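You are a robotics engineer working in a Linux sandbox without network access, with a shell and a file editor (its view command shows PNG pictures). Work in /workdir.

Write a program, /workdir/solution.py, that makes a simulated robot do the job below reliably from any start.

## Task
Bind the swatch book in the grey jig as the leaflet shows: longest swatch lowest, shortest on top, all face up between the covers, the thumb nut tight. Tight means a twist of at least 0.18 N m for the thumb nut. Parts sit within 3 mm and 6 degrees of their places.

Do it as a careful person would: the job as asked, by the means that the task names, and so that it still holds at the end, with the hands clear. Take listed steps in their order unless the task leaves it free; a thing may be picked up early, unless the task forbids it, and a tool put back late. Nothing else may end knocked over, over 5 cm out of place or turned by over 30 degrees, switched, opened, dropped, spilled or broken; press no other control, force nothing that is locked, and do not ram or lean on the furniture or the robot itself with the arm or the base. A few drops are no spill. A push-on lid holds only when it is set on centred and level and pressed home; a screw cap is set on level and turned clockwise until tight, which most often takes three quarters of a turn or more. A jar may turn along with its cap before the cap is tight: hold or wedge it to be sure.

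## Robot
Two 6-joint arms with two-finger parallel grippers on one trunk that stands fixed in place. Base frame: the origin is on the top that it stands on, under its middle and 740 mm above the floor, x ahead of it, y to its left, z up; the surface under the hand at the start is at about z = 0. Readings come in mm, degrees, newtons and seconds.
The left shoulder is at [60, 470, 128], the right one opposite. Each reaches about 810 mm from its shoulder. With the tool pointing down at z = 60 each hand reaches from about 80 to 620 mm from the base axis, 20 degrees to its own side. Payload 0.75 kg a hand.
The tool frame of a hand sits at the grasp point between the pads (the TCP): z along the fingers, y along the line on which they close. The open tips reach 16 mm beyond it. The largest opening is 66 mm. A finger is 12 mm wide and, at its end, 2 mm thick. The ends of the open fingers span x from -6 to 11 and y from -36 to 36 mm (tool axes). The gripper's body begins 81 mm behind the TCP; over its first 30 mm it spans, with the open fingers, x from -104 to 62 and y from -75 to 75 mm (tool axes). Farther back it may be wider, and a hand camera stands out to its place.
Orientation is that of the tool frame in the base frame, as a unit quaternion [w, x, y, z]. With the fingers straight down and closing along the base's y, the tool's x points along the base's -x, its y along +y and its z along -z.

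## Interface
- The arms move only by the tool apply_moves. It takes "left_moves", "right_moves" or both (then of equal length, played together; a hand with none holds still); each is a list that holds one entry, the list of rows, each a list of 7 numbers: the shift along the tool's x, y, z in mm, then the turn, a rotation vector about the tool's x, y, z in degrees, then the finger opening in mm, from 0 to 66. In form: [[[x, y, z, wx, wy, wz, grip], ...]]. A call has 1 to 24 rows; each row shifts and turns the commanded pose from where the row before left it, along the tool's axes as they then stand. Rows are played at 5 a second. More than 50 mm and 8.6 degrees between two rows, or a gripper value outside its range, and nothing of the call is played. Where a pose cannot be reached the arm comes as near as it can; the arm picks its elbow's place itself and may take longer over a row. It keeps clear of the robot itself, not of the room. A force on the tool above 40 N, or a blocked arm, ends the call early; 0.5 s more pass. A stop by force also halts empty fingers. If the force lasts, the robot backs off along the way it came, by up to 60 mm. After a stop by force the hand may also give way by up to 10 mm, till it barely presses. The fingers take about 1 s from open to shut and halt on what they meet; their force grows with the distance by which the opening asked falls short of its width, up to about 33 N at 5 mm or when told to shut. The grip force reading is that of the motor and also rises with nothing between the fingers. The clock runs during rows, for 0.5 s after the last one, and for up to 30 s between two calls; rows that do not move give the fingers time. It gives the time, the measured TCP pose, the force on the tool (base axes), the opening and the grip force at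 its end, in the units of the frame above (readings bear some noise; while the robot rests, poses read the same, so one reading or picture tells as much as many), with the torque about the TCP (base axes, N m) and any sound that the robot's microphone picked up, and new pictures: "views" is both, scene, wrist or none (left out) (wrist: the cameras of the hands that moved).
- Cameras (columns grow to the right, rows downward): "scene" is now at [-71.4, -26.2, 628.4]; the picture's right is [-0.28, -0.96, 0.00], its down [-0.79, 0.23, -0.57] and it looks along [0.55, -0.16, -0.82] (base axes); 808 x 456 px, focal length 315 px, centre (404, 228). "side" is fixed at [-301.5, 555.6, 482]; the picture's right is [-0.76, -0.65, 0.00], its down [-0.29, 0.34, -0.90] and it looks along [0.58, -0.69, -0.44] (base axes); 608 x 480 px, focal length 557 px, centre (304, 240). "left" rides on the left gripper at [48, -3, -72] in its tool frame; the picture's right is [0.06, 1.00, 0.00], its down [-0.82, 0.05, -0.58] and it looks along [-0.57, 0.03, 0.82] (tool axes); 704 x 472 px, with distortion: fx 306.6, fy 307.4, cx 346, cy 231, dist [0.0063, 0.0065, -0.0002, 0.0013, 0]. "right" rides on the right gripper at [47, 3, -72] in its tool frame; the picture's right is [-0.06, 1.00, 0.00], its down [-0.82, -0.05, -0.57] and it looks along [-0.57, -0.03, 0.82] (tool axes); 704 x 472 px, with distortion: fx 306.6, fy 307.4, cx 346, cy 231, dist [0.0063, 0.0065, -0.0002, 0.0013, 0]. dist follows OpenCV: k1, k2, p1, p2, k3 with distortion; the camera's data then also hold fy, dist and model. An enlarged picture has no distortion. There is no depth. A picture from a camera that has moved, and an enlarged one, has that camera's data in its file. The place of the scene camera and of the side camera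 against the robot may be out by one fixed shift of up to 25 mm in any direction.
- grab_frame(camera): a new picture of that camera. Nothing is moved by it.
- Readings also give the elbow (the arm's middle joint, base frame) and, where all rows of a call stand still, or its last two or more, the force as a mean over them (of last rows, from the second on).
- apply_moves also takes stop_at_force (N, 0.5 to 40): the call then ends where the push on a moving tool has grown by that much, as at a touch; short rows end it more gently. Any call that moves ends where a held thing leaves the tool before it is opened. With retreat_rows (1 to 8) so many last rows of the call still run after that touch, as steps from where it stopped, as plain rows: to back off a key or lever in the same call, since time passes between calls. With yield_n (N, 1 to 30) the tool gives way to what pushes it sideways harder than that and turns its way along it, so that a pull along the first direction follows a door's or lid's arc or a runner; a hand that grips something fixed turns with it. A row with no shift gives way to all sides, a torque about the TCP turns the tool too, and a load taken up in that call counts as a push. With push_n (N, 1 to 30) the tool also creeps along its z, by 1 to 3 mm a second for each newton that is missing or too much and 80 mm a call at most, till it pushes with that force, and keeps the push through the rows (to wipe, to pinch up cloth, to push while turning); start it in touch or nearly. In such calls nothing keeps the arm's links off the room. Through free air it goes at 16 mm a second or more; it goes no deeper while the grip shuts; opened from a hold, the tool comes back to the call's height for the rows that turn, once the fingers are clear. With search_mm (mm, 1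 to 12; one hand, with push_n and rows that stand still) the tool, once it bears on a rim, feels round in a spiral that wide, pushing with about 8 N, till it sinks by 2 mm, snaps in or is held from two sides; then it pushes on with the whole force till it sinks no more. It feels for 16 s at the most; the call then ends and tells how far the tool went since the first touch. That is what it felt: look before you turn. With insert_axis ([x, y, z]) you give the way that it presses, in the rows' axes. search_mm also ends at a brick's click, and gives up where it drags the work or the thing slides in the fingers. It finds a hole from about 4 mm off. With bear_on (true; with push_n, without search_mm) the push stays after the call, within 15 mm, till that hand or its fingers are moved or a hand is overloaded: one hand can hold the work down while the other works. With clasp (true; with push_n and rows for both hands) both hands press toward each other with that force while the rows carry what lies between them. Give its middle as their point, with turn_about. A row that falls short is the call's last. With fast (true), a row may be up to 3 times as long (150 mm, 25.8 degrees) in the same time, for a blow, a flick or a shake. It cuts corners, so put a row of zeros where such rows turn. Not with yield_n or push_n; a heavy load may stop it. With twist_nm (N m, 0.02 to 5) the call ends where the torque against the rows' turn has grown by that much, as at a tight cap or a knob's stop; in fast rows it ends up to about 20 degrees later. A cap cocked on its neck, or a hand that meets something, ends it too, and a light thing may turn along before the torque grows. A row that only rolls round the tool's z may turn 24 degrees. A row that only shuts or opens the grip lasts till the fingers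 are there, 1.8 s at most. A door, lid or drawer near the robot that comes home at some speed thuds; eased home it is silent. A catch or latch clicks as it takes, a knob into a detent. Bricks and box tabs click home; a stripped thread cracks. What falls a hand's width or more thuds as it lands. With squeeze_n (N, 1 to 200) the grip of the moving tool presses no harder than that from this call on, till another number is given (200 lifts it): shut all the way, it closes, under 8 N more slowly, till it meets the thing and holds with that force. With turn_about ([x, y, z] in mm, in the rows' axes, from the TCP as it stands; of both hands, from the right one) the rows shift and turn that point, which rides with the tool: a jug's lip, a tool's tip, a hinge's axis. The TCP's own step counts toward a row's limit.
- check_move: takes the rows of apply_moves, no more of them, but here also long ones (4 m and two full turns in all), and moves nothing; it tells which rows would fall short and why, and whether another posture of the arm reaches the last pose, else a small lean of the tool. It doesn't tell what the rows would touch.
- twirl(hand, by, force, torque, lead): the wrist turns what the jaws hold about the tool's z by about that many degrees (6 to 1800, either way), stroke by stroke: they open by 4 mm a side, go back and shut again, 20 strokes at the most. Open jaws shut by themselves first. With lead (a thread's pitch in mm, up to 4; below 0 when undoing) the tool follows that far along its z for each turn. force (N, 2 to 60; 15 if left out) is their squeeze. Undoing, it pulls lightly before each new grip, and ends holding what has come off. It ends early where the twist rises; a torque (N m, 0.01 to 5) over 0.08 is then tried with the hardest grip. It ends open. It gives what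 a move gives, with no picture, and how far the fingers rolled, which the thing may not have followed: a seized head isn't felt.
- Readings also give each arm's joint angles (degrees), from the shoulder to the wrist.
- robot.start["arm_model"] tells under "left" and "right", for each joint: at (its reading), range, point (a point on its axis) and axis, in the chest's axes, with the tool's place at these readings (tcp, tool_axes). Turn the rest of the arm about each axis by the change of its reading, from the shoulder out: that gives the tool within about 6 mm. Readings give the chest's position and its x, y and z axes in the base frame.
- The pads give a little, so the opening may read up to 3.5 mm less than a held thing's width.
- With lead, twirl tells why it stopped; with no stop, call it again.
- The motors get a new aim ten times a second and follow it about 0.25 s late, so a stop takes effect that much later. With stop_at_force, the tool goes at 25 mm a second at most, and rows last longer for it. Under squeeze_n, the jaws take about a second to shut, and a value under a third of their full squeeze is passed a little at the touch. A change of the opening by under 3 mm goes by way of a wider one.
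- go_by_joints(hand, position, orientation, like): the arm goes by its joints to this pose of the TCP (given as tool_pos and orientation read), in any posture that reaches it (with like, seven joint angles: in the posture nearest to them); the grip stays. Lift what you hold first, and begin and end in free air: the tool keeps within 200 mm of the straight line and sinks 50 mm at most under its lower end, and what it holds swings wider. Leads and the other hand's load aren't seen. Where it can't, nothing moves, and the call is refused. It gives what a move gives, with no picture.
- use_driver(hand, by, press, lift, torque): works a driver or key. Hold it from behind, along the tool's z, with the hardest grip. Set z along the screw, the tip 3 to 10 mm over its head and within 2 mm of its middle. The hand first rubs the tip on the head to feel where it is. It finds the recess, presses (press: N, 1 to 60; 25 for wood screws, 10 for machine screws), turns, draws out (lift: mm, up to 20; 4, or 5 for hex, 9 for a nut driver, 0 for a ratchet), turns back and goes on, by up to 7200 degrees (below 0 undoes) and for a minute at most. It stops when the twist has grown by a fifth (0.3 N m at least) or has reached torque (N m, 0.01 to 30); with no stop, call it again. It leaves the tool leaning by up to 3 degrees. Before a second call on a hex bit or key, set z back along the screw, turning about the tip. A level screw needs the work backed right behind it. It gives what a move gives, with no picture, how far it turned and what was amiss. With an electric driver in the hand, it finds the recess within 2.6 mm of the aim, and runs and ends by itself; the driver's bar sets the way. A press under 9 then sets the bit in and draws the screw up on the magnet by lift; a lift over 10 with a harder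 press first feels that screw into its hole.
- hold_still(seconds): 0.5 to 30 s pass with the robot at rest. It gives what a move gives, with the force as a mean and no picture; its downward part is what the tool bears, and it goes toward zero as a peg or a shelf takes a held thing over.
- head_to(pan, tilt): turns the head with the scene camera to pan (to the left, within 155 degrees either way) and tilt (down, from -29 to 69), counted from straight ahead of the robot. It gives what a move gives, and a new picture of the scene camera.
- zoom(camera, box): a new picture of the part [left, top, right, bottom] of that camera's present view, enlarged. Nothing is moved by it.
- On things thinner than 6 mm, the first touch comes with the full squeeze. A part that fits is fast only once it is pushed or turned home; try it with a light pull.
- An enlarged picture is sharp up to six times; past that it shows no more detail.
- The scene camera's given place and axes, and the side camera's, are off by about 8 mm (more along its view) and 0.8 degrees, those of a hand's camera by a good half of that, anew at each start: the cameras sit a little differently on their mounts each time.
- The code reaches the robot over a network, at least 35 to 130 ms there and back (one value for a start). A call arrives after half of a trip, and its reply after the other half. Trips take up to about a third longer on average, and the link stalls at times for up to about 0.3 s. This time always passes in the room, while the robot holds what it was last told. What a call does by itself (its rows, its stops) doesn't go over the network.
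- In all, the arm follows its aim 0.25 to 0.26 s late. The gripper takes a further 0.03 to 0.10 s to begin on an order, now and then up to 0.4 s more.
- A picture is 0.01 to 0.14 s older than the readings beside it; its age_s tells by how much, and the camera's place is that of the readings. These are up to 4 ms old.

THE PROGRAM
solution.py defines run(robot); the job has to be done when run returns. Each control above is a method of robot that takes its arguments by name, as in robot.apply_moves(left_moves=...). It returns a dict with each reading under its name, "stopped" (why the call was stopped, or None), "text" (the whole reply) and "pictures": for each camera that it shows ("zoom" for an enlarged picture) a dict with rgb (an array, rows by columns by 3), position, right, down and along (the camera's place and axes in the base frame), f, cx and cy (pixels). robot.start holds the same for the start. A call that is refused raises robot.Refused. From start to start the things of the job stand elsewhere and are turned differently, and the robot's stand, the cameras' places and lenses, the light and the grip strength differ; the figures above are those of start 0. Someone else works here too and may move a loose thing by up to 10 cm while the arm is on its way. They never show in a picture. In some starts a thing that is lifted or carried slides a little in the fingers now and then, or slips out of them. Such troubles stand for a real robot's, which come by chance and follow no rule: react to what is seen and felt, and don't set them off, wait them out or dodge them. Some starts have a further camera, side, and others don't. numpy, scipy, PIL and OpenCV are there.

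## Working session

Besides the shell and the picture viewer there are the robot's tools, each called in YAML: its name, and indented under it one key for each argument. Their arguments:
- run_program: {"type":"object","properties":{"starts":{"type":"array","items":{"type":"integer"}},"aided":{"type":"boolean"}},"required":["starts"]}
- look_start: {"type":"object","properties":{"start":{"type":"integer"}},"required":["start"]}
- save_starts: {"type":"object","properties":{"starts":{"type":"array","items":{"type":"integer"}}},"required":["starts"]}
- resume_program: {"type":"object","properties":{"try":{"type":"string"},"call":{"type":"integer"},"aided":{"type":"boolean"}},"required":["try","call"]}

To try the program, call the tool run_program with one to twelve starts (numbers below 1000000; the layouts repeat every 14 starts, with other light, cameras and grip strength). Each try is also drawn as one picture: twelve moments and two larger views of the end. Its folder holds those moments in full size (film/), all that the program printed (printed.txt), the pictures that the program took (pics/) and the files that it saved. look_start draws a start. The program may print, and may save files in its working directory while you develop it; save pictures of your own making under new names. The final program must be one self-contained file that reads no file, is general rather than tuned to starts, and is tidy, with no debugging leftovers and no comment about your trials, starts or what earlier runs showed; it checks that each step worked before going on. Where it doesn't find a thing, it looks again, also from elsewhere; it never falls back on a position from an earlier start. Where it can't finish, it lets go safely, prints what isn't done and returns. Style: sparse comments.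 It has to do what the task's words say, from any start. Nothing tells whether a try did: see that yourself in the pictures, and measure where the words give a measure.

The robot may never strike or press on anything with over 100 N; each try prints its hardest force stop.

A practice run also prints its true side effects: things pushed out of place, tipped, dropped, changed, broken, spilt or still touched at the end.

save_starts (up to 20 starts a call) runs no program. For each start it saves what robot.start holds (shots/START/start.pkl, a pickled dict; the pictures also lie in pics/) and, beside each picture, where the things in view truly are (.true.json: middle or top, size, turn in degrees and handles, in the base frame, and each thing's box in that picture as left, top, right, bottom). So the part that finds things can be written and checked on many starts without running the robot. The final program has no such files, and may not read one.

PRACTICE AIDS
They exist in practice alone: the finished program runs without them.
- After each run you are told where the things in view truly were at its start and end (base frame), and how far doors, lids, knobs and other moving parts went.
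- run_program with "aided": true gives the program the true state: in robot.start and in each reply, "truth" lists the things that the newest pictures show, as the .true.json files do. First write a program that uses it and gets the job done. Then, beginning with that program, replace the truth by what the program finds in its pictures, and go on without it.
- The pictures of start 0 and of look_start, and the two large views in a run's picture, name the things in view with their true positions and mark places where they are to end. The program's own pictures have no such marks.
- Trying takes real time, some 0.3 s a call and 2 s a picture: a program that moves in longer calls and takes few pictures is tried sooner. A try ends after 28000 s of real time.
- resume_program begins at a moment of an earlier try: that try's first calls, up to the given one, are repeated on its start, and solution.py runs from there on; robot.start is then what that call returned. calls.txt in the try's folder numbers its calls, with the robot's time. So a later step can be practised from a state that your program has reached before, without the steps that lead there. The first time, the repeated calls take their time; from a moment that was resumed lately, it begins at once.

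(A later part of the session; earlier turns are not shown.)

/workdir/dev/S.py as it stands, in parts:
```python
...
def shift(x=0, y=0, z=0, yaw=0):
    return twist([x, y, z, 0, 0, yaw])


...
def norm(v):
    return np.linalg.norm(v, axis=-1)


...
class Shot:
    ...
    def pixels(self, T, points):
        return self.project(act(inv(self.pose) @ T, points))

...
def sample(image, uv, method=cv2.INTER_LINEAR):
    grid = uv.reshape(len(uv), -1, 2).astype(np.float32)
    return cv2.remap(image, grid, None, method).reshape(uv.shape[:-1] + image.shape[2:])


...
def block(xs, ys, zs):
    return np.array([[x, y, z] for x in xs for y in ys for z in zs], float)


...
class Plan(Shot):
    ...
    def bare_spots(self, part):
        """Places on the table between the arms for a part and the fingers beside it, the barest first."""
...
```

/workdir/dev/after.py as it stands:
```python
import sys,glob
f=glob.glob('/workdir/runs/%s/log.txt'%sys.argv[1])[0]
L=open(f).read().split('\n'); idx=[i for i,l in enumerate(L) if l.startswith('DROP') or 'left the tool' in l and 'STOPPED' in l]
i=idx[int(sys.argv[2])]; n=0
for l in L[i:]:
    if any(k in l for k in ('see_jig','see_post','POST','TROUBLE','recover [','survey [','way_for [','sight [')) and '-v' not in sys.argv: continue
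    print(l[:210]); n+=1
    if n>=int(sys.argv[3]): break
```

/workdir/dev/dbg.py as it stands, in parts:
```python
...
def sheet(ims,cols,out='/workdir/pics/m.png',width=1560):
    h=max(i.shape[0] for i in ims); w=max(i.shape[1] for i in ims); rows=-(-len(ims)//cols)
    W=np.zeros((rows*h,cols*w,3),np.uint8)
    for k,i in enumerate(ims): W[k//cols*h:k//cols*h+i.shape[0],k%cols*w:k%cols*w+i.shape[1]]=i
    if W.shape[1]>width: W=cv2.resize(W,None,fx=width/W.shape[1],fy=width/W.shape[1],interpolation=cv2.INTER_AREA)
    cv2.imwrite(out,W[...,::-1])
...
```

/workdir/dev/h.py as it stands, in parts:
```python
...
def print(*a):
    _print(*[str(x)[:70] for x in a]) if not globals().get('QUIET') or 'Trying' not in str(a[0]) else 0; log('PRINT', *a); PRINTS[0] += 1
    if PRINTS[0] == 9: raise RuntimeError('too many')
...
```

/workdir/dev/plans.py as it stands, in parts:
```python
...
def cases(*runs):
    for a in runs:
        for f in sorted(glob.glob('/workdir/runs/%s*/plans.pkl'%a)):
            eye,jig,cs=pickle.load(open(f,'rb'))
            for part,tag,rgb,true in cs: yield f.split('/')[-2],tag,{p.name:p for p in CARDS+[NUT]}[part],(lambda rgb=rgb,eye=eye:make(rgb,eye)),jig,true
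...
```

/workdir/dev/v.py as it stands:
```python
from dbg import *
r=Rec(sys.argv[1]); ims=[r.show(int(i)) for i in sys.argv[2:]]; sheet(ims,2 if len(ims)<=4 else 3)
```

View /workdir/pics/m.png

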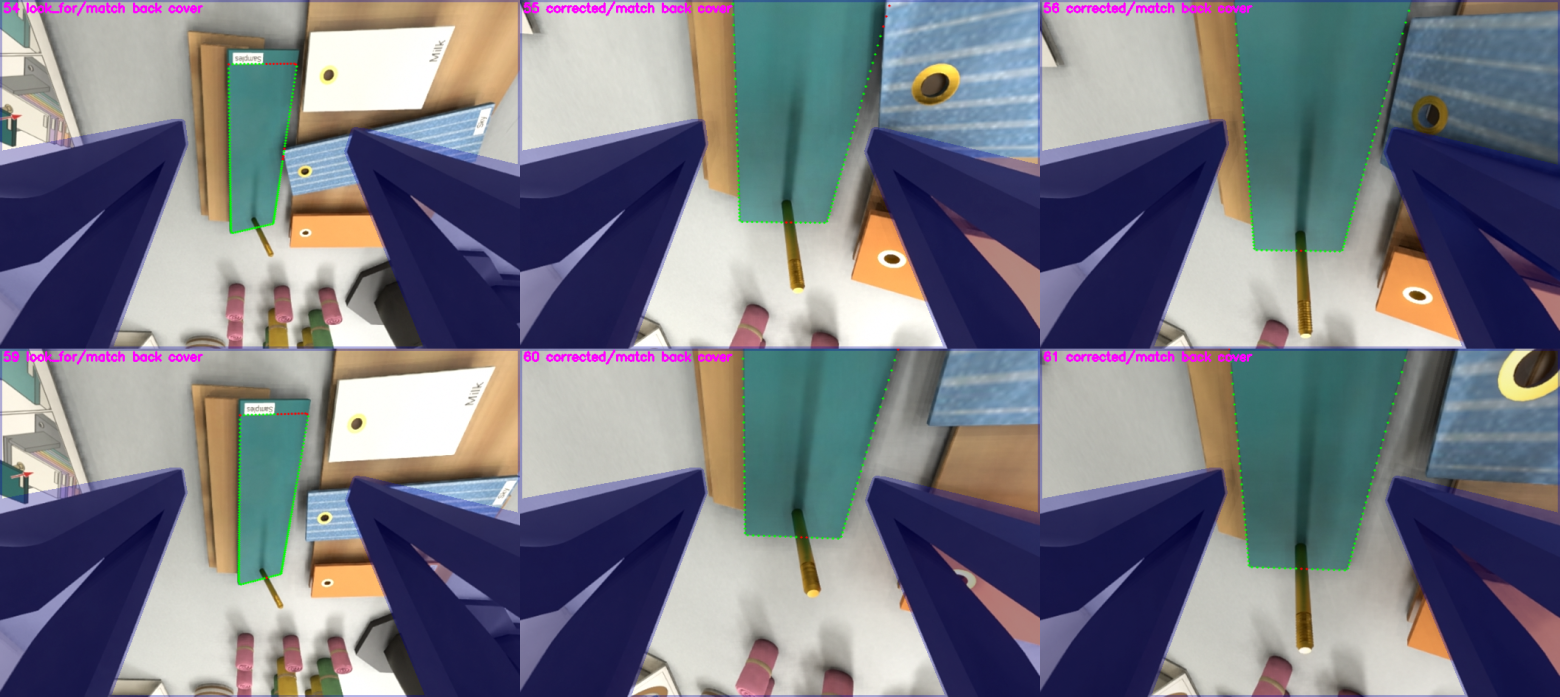

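```bash
cd /workdir/dev && python3 plans.py 041 && cat > t50.py <<'E'
from plans import *
ims=[]
for run,tag,part,mk,jig,true in cases('041_start7','039_start0','039_start9','039_start13'):
    if tag!='first': continue
    p=mk(); marks = norm(p.tint - cv2.GaussianBlur(p.tint, (0, 0), 6)) + 0.2 * norm(p.tint - 1)
    marks = np.where(p.clear, marks, 1).astype(np.float32)
    im=p.rgb.astype(np.uint8).copy(); im[marks>0.13]=im[marks>0.13]*.6+[90,0,0]
    t=time.time(); spots=p.bare_spots(BACK); print(time.time()-t)
    area = block(np.arange(-BACK.length / 2 - 15, BACK.length / 2 + 16, 4), np.arange(-44, 45, 4), [0])
    print([round(float((sample(marks,p.pixels(spots[k]@BACK.middle@shift(z=-5),area))**4).mean()**.25),3) for k in (0,10,30,100,200,600)])
    for s in spots[:20]: cv2.polylines(im,[p.pixels(s,BACK.solid[[0,2,6,4]]).astype(np.int32)],True,(0,255,0),1)
    ims.append(im)
sheet(ims,2,width=1800)
E
python3 t50.py
```

```text
[3, 5]
1.8105294704437256
[0.202, 0.211, 0.219, 0.23, 0.238, 0.254]
1.9838926792144775
[0.062, 0.066, 0.145, 0.204, 0.22, 0.243]
2.084040880203247
[0.065, 0.067, 0.085, 0.221, 0.24, 0.268]
2.0582807064056396
[0.064, 0.065, 0.067, 0.117, 0.175, 0.235]
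```

View /workdir/pics/m.png

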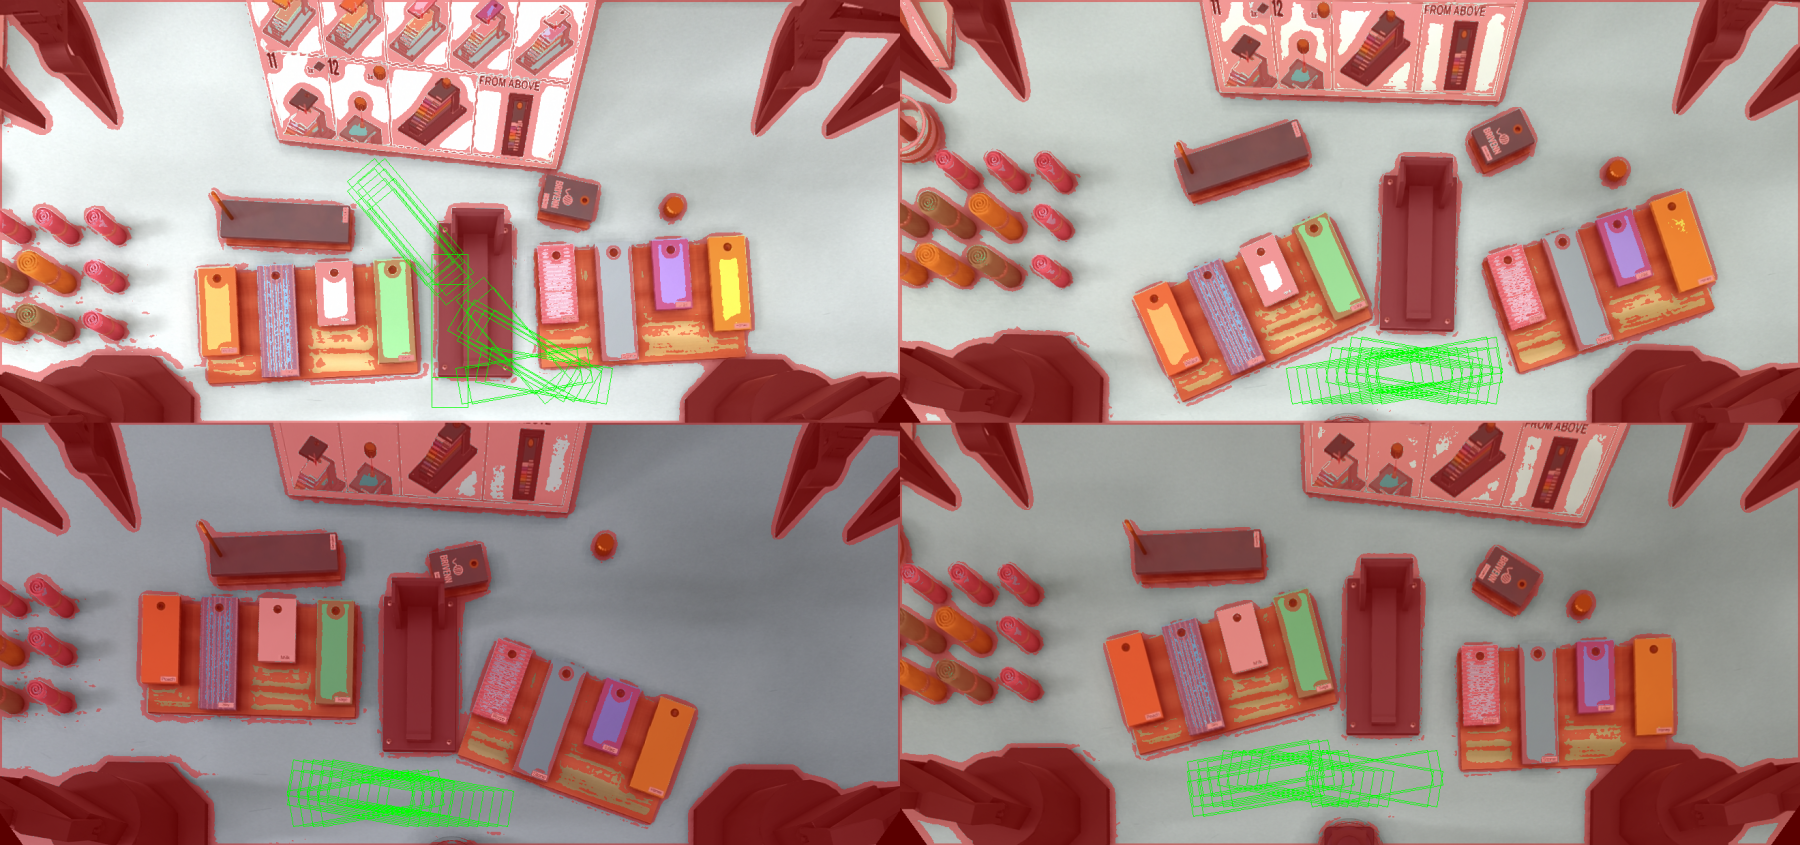

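```bash
cd /workdir/dev && python3 after.py 041_start9 -1 400 | grep -v "MAP\|whereab\|mv \|seize \[\|look_for/m" | cut -c1-200 | sed -n 1,64p; grep -n "corrected" ../runs/041_start9/log.txt | grep 152 | awk '{print $2}' | tr -d '#' | tr '\n' ' '
```

```text
DROP 152 mm swatch in move/move at [ 0.1 11.4 94.8  0.2 -0.  -0.3] call 274
PRINT Trying again: the left hand met something: fake slip
   TRUE [('green swatch', [321.0, 124.0, 10.0], -91.0, 6)]
   PLACE [ 0.7 72.4 20.   0.   0.  -1.5]
   way left (0, 0) True
  #96 corrected/match 152 mm swatch [381.7 122.2  13.2  -5.5  -1.5  -1.6] d [-3.6 -0.  -1.6 -0.8 -0.3 -0.2] sup [1.0, 0.94, 0.0, 1.0]
    sink seize2/seize False 0.3,0.3,7.3 0.5,0.1,3.5 0.3,0.1,3.4 0.3,0.1,3.4 0.3,0.1,3.5 0.3,0.1,3.7 0.4,0.2,3.8 rot [-0.7 -0.3  0.1] F [-0.2, -1.4, 6.5] elbow 98
  #97 corrected/match 152 mm swatch [381.4 121.9  13.1  -5.6  -1.4  -1.6] d [-0.3 -0.3 -0.1 -0.1  0.1  0. ] sup [1.0, 1.0, 0.0, 1.0]
    sink seize2/seize False 0.5,1.2,13.6 0.5,1.0,14.5 0.6,1.0,14.7 rot [-1.6 -0.9  0.3] F [2.3, -3.4, 7.5] elbow 99
PRINT Trying again: the fingers missed the 152 mm swatch
   TRUE [('green swatch', [320.0, 126.0, 10.0], -88.0, 6)]
   PLACE [ 0.7 77.4 20.   0.   0.   2.5]
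   way left (10, 0) True
  #102 corrected/match 152 mm swatch [381.2 125.2  13.4  -5.5  -1.4   1.1] d [-3.5 -0.1 -1.2 -0.8 -0.3 -0.3] sup [0.98, 1.0, 0.0, 1.0]
    sink seize2/seize False 1.1,0.3,7.2 -0.4,-0.1,3.9 -0.2,-0.5,3.8 -0.4,-0.8,3.6 0.6,-1.4,3.8 0.6,-1.4,3.9 0.7,-1.3,4.1 rot [-0.4 -0.3 -0.1] F [-0.6, 1.8, 7.1] elbow 104
  #103 corrected/match 152 mm swatch [381.6 123.9  13.7  -5.7  -1.3   0.5] d [ 0.3 -1.3  0.2 -0.3  0.1 -0.6] sup [1.0, 1.0, 0.0, 1.0]
    sink seize2/seize False 0.1,0.4,13.3 0.7,-1.1,13.8 0.8,-1.1,13.9 rot [-0.3 -0.8  0.3] F [-0.2, -1.0, 8.9] elbow 104
PRINT Trying again: the fingers missed the 152 mm swatch
   TRUE [('green swatch', [322.0, 127.0, 10.0], -88.0, 6)]
   PLACE [ 1.7 77.4 20.   0.   0.   2.5]
   way left (0, 25) False
  #105 corrected/match 152 mm swatch [382.7 128.   12.3  -5.5  -1.6   1.1] d [-3.7  1.  -1.9 -1.  -0.3 -0.2] sup [1.0, 1.0, 0.0, 1.0]
    sink seize2/seize False 1.8,1.9,7.2 1.8,2.0,5.1 2.0,2.0,3.7 1.9,1.9,3.7 2.0,1.8,3.8 2.0,1.7,3.9 2.0,1.7,4.1 rot [-1.6  0.9  0.1] F [-1.2, 1.9, 7.4] elbow 94
  #106 corrected/match 152 mm swatch [382.4 127.8  12.2  -5.5  -1.5   0.9] d [-0.3 -0.1 -0.2 -0.   0.1 -0.2] sup [1.0, 0.83, 0.0, 1.0]
    sink seize2/seize False 1.6,2.5,14.0 2.0,2.0,14.3 1.8,2.1,14.3 rot [-2.1  1.   0.5] F [-0.2, 0.6, 7.9] elbow 95
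PRINT Trying again: the fingers missed the 152 mm swatch
   TRUE [('green swatch', [322.0, 137.0, 5.0], -92.0, 6)]
   PLACE [-1.4 82.4 20.   0.   0.  -1.5]
   way left (0, -35) False
  #108 corrected/match 152 mm swatch [384.5 131.7   9.1   5.8  -1.4  -2.7] d [-3.  -1.  -0.6  1.1  0.1 -0.3] sup [1.0, 1.0, 0.0, 1.0]
    sink seize2/seize False 0.1,0.8,6.1 0.2,0.3,3.5 -0.3,-0.1,1.9 -0.3,-0.4,1.8 -0.3,-0.4,1.7 -0.3,-0.6,1.7 -0.3,-0.6,1.7 -0.4,-0.6,1.8 -0.4,-0.6,1.8 -0.4,-0.6,1.8 -0.4,-0.4,2.0 rot [-0.  -0.6 -0.2] F
  #109 corrected/match 152 mm swatch [383.8 131.3   9.3   5.7  -1.3  -2.8] d [-0.6 -0.4  0.2 -0.1  0.1 -0.1] sup [1.0, 1.0, 0.0, 1.0]
    sink seize2/seize False -0.1,-0.9,11.8 0.1,-1.3,11.5 0.2,-1.8,11.4 0.3,-1.2,11.6 rot [-0.2 -1.  -0.4] F [-0.5, 2.4, 10.4] elbow 97
PRINT Trying again: the fingers missed the 152 mm swatch
   TRUE [('green swatch', [322.0, 140.0, 5.0], -93.0, 5)]
   PLACE [-1.4 85.4 20.   0.   0.  -3.5]
   way left (0, -70) False
  #111 corrected/match 152 mm swatch [383.8 133.7   9.5   5.2  -1.2  -3.3] d [-2.3 -1.1  0.3  0.9  0.3 -0.3] sup [1.0, 1.0, 1.0]
    sink seize2/seize True 3.1,1.4,7.8 0.6,0.2,3.4 0.3,-0.1,0.5 rot [-0.2  0.5  0.1] F [1.2, 0.0, 3.1] elbow 103
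  #112 corrected/match 152 mm swatch [383.5 133.2   9.4   5.3  -1.1  -3.4] d [-0.2 -0.5 -0.1  0.1  0.1 -0.1] sup [1.0, 1.0, 1.0]
    sink seize2/seize False -0.1,-0.9,10.6 0.2,-0.8,10.3 0.2,-0.9,10.2 0.2,-0.9,10.3 rot [-0.4  0.1 -0.1] F [0.3, -1.6, 6.5] elbow 103
PRINT Trying again: the fingers missed the 152 mm swatch
   TRUE [('green swatch', [317.0, 146.0, 5.0], -95.0, 6)]
   PLACE [-6.4 87.3 20.   0.   0.  -5.5]
   way left (0, 45) False
  #114 corrected/match 152 mm swatch [378.4 139.6   7.3   5.8  -2.   -5.5] d [-3.8  0.2 -1.8  1.4 -0.6 -0.3] sup [1.0, 1.0, 0.0, 1.0]
    sink seize2/seize False 5.2,4.0,10.8 5.4,3.4,9.9 5.4,3.0,8.7 5.1,2.8,7.5 4.9,3.6,7.2 rot [-2.5  1.5  0.7] F [-1.6, 1.3, 6.4] elbow 85
  #115 corrected/match 152 mm swatch [377.8 139.4   7.1   6.1  -2.1  -5.5] d [-0.5 -0.3 -0.2  0.2 -0.1  0. ] sup [1.0, 1.0, 0.0, 1.0]
    sink seize2/seize False 4.7,2.3,17.4 5.2,2.5,14.3 5.4,2.6,12.3 5.4,2.8,12.3 rot [-3.8  2.2  0.8] F [1.3, 0.9, 7.7] elbow 86
PRINT Trying again: the fingers missed the 152 mm swatch
   TRUE [('green swatch', [320.0, 151.0, 5.0], -88.0, 5)]
   PLACE [-2.5 99.3 20.   0.   0.   0.5]
   way left (20, 0) True
  #122 corrected/match 152 mm swatch [380.4 145.4   8.    1.1   0.2   0.7] d [-1.6  4.   1.3  1.1  0.2 -0.4] sup [1.0, 1.0, 0.0, 1.0]
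    sink seize2/seize False 0.7,1.0,6.1 0.2,0.6,3.2 -0.1,0.7,1.2 -0.2,0.6,1.0 -0.2,0.6,1.0 0.6,-0.3,1.3 0.6,-0.3,1.1 0.4,-0.3,1.1 0.4,-0.3,1.1 0.4,-0.4,1.0 0.4,-0.4,1.0 0.4,-0.4,1.0 0.4,-0.4,1.0 0.4,-
  #123 corrected/match 152 mm swatch [380.6 145.6   8.3   0.2   0.1   0.6] d [ 0.1  1.   0.2  0.2  0.1 -0.1] sup [1.0, 1.0, 0.0, 1.0]
    sink seize2/seize False 0.1,-1.6,10.8 0.5,-1.6,11.1 0.9,-2.0,11.0 0.9,-2.0,11.1 rot [-0.4 -0.6 -0.4] F [0.1, -1.0, 5.8] elbow 106
PRINT Trying again: the fingers missed the 152 mm swatch
   TRUE [('green swatch', [321.0, 154.0, 5.0], -88.0, 5)]
   PLACE [ -1.5 104.4  20.    0.    0.    2.5]
   way left (10, 25) False
  #125 corrected/match 152 mm swatch [380.9 150.2   7.8   0.6  -0.2   1.1] d [-1.3  7.   0.9  0.5 -0.2 -0.4] sup [1.0, 1.0, 0.0, 1.0]
    sink seize2/seize True 1.0,0.4,7.1 -0.3,0.8,3.2 0.1,-0.1,1.0 0.1,-0.1,0.8 rot [-0.1  0.4  0.1] F [0.2, -1.1, 4.4] elbow 98
  #126 corrected/match 152 mm swatch [381.  151.    8.1  -0.   -0.1   1. ] d [ 0.2  1.1  0.5 -0.  -0.1 -0.1] sup [1.0, 0.89, 0.0, 1.0]
88 89 96 97 102 103 105 106 108 109 111 112 114 115 122 123 125 126 
```

```bash
cd /workdir/dev && python3 v.py 041_start9 95 97 107 109 121 123
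```

```text
(no output)
```

View /workdir/pics/m.png

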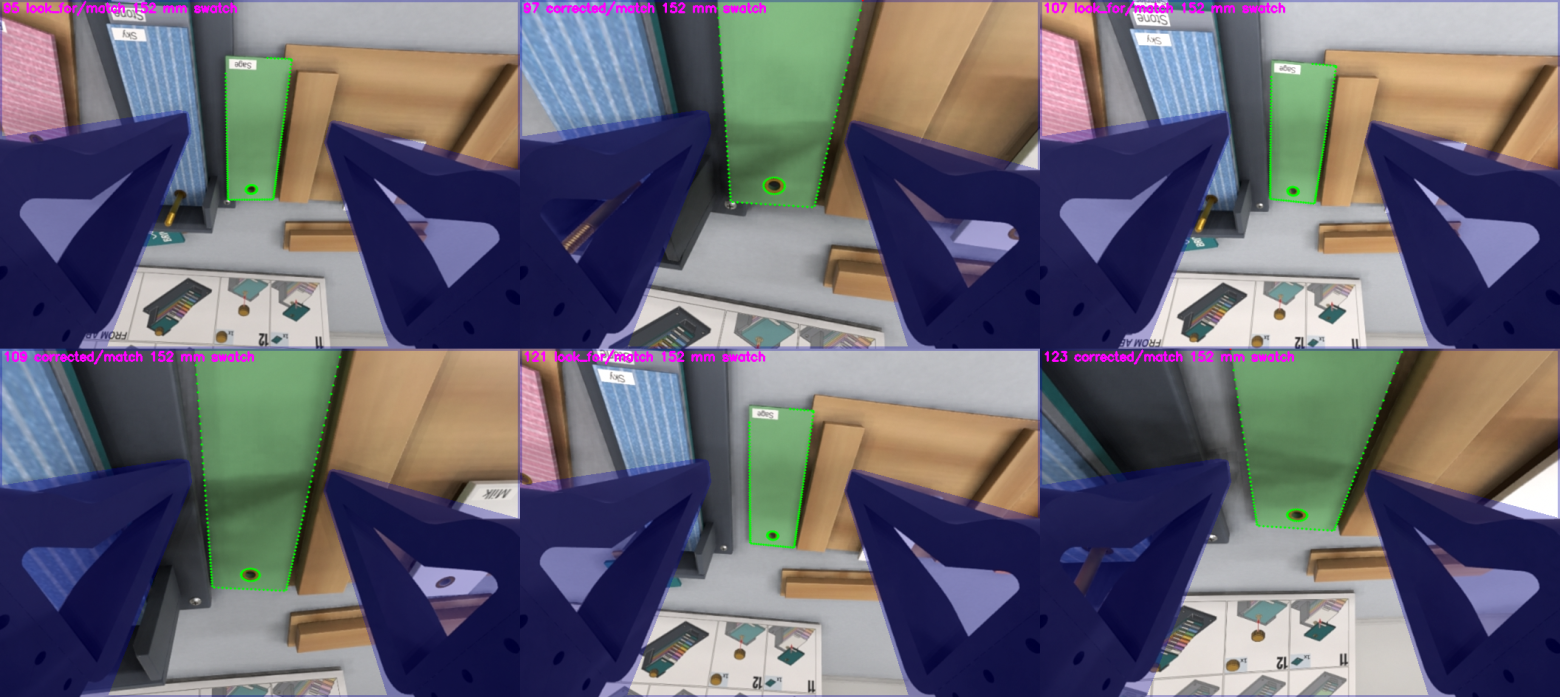

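```bash
cd /workdir/dev && cat e16.py | head -30; grep -n "^add \|^survey\|^seize\|^DROP" ../runs/041_start9/log.txt | tail -22 | cut -c1-80; grep -n "^add \|^survey\|^seize\|^DROP" ../runs/041_start7/log.txt | head -14| cut -c1-80
```

```text
def experiment(robot):
    b = restore(robot, BLOB)
    for h in b.hands: h.take(robot.start)
    def screw(h):
        def state(tag):
            r = robot.grab_frame(camera='scene'); t = {x['name']: x for x in r['truth']}
            if 'thumb nut' not in t: t = {x['name']: x for x in robot.grab_frame(camera=h.name)['truth']}
            log('  STATE', tag, 'q6 %.1f' % h.q[5], 'M', h.reply[h.name + '_moment'], 'w', h.width, 'ff', h.reply[h.name + '_finger_force'], [(k[:5], t[k]['yaw']) for k in t if 'cover' in k or 'nut' in k])
        def resists(angle, step, twist_nm):
            return not h.roll(angle, step, twist_nm=twist_nm) and 'torque' in h.reply['stopped']
        nut = h.pose @ h.held
        resists(min(h.roll_left(1), 90), 14, 0.1)
        for _ in range(12):
            nut = b.take_hold(h, nut, 0)
            top = (inv(h.jig) @ nut)[2, 3]
            if resists(h.roll_left(1), 14, 0.08) and top - NUT.thickness < b.height + 3: break
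        state('seated')
        for x, z, step in ((0.8, 5.5, 3), (3, 5.5, 3), (3, 2, 3), (0.8, 2, 3), (3, 2, 10), (0.8, 5.5, 10)):
            Nut.grasp = lambda self, pitch=0, slide=0, below=0: shift(x, 0, z - 15 + FINGER_TIP) @ DOWN
            for level in (0.2, 0.25, 0.3, 0.35, 0.42):
                nut = b.take_hold(h, nut, 100)
                ok = resists(55, step, level)
                state('x %.1f z %.1f step %d level %.2f stop %s' % (x, z, step, level, ok))
                if not ok: break
        nut = b.take_hold(h, nut, 100)
        for torque in (0.2, 0.3):
            r = robot.twirl(hand=h.name, by=180, force=60, torque=torque, lead=1); h.take(r); log('TWIRL', r['text']); state('twirl')
        return True
    Binder.screw = lambda self, h: screw(h)
    b.survey()
156:seize ['left', '164 mm swatch'] call 202 t 340
164:DROP 164 mm swatch in hover/rec at [ 0.1  0.  87.7 -0.   0.5  0.2] call 216
181:seize ['left', '164 mm swatch'] call 224 t 372
201:add ['152 mm swatch'] call 254 t 407
212:seize ['left', '152 mm swatch'] call 259 t 416
219:DROP 152 mm swatch in move/move at [ 0.1 11.4 94.8  0.2 -0.  -0.3] call 274
225:survey [] call 275 t 440
240:seize ['left', '152 mm swatch'] call 288 t 464
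248:survey [] call 304 t 485
261:seize ['left', '152 mm swatch'] call 319 t 511
269:survey [] call 334 t 532
277:seize ['left', '152 mm swatch'] call 345 t 551
285:survey [] call 360 t 572
293:seize ['left', '152 mm swatch'] call 369 t 585
301:survey [] call 389 t 610
309:seize ['left', '152 mm swatch'] call 400 t 630
317:survey [] call 412 t 647
325:seize ['left', '152 mm swatch'] call 423 t 666
333:survey [] call 437 t 686
348:seize ['left', '152 mm swatch'] call 450 t 710
356:survey [] call 479 t 744
364:seize ['left', '152 mm swatch'] call 490 t 762
1:survey [] call 4 t 8
7:add ['back cover'] call 14 t 39
18:seize ['left', 'back cover'] call 23 t 66
25:DROP back cover in move/move at [ 33.9 282.4  95.2   1.4  -0.   67. ] call 35
31:survey [] call 36 t 88
44:seize ['left', 'back cover'] call 52 t 119
53:survey [] call 64 t 136
66:seize ['left', 'back cover'] call 80 t 168
75:survey [] call 94 t 188
89:seize ['left', 'back cover'] call 108 t 218
101:survey [] call 122 t 244
114:seize ['left', 'back cover'] call 139 t 280
122:survey [] call 159 t 306
130:seize ['left', 'back cover'] call 172 t 331
```

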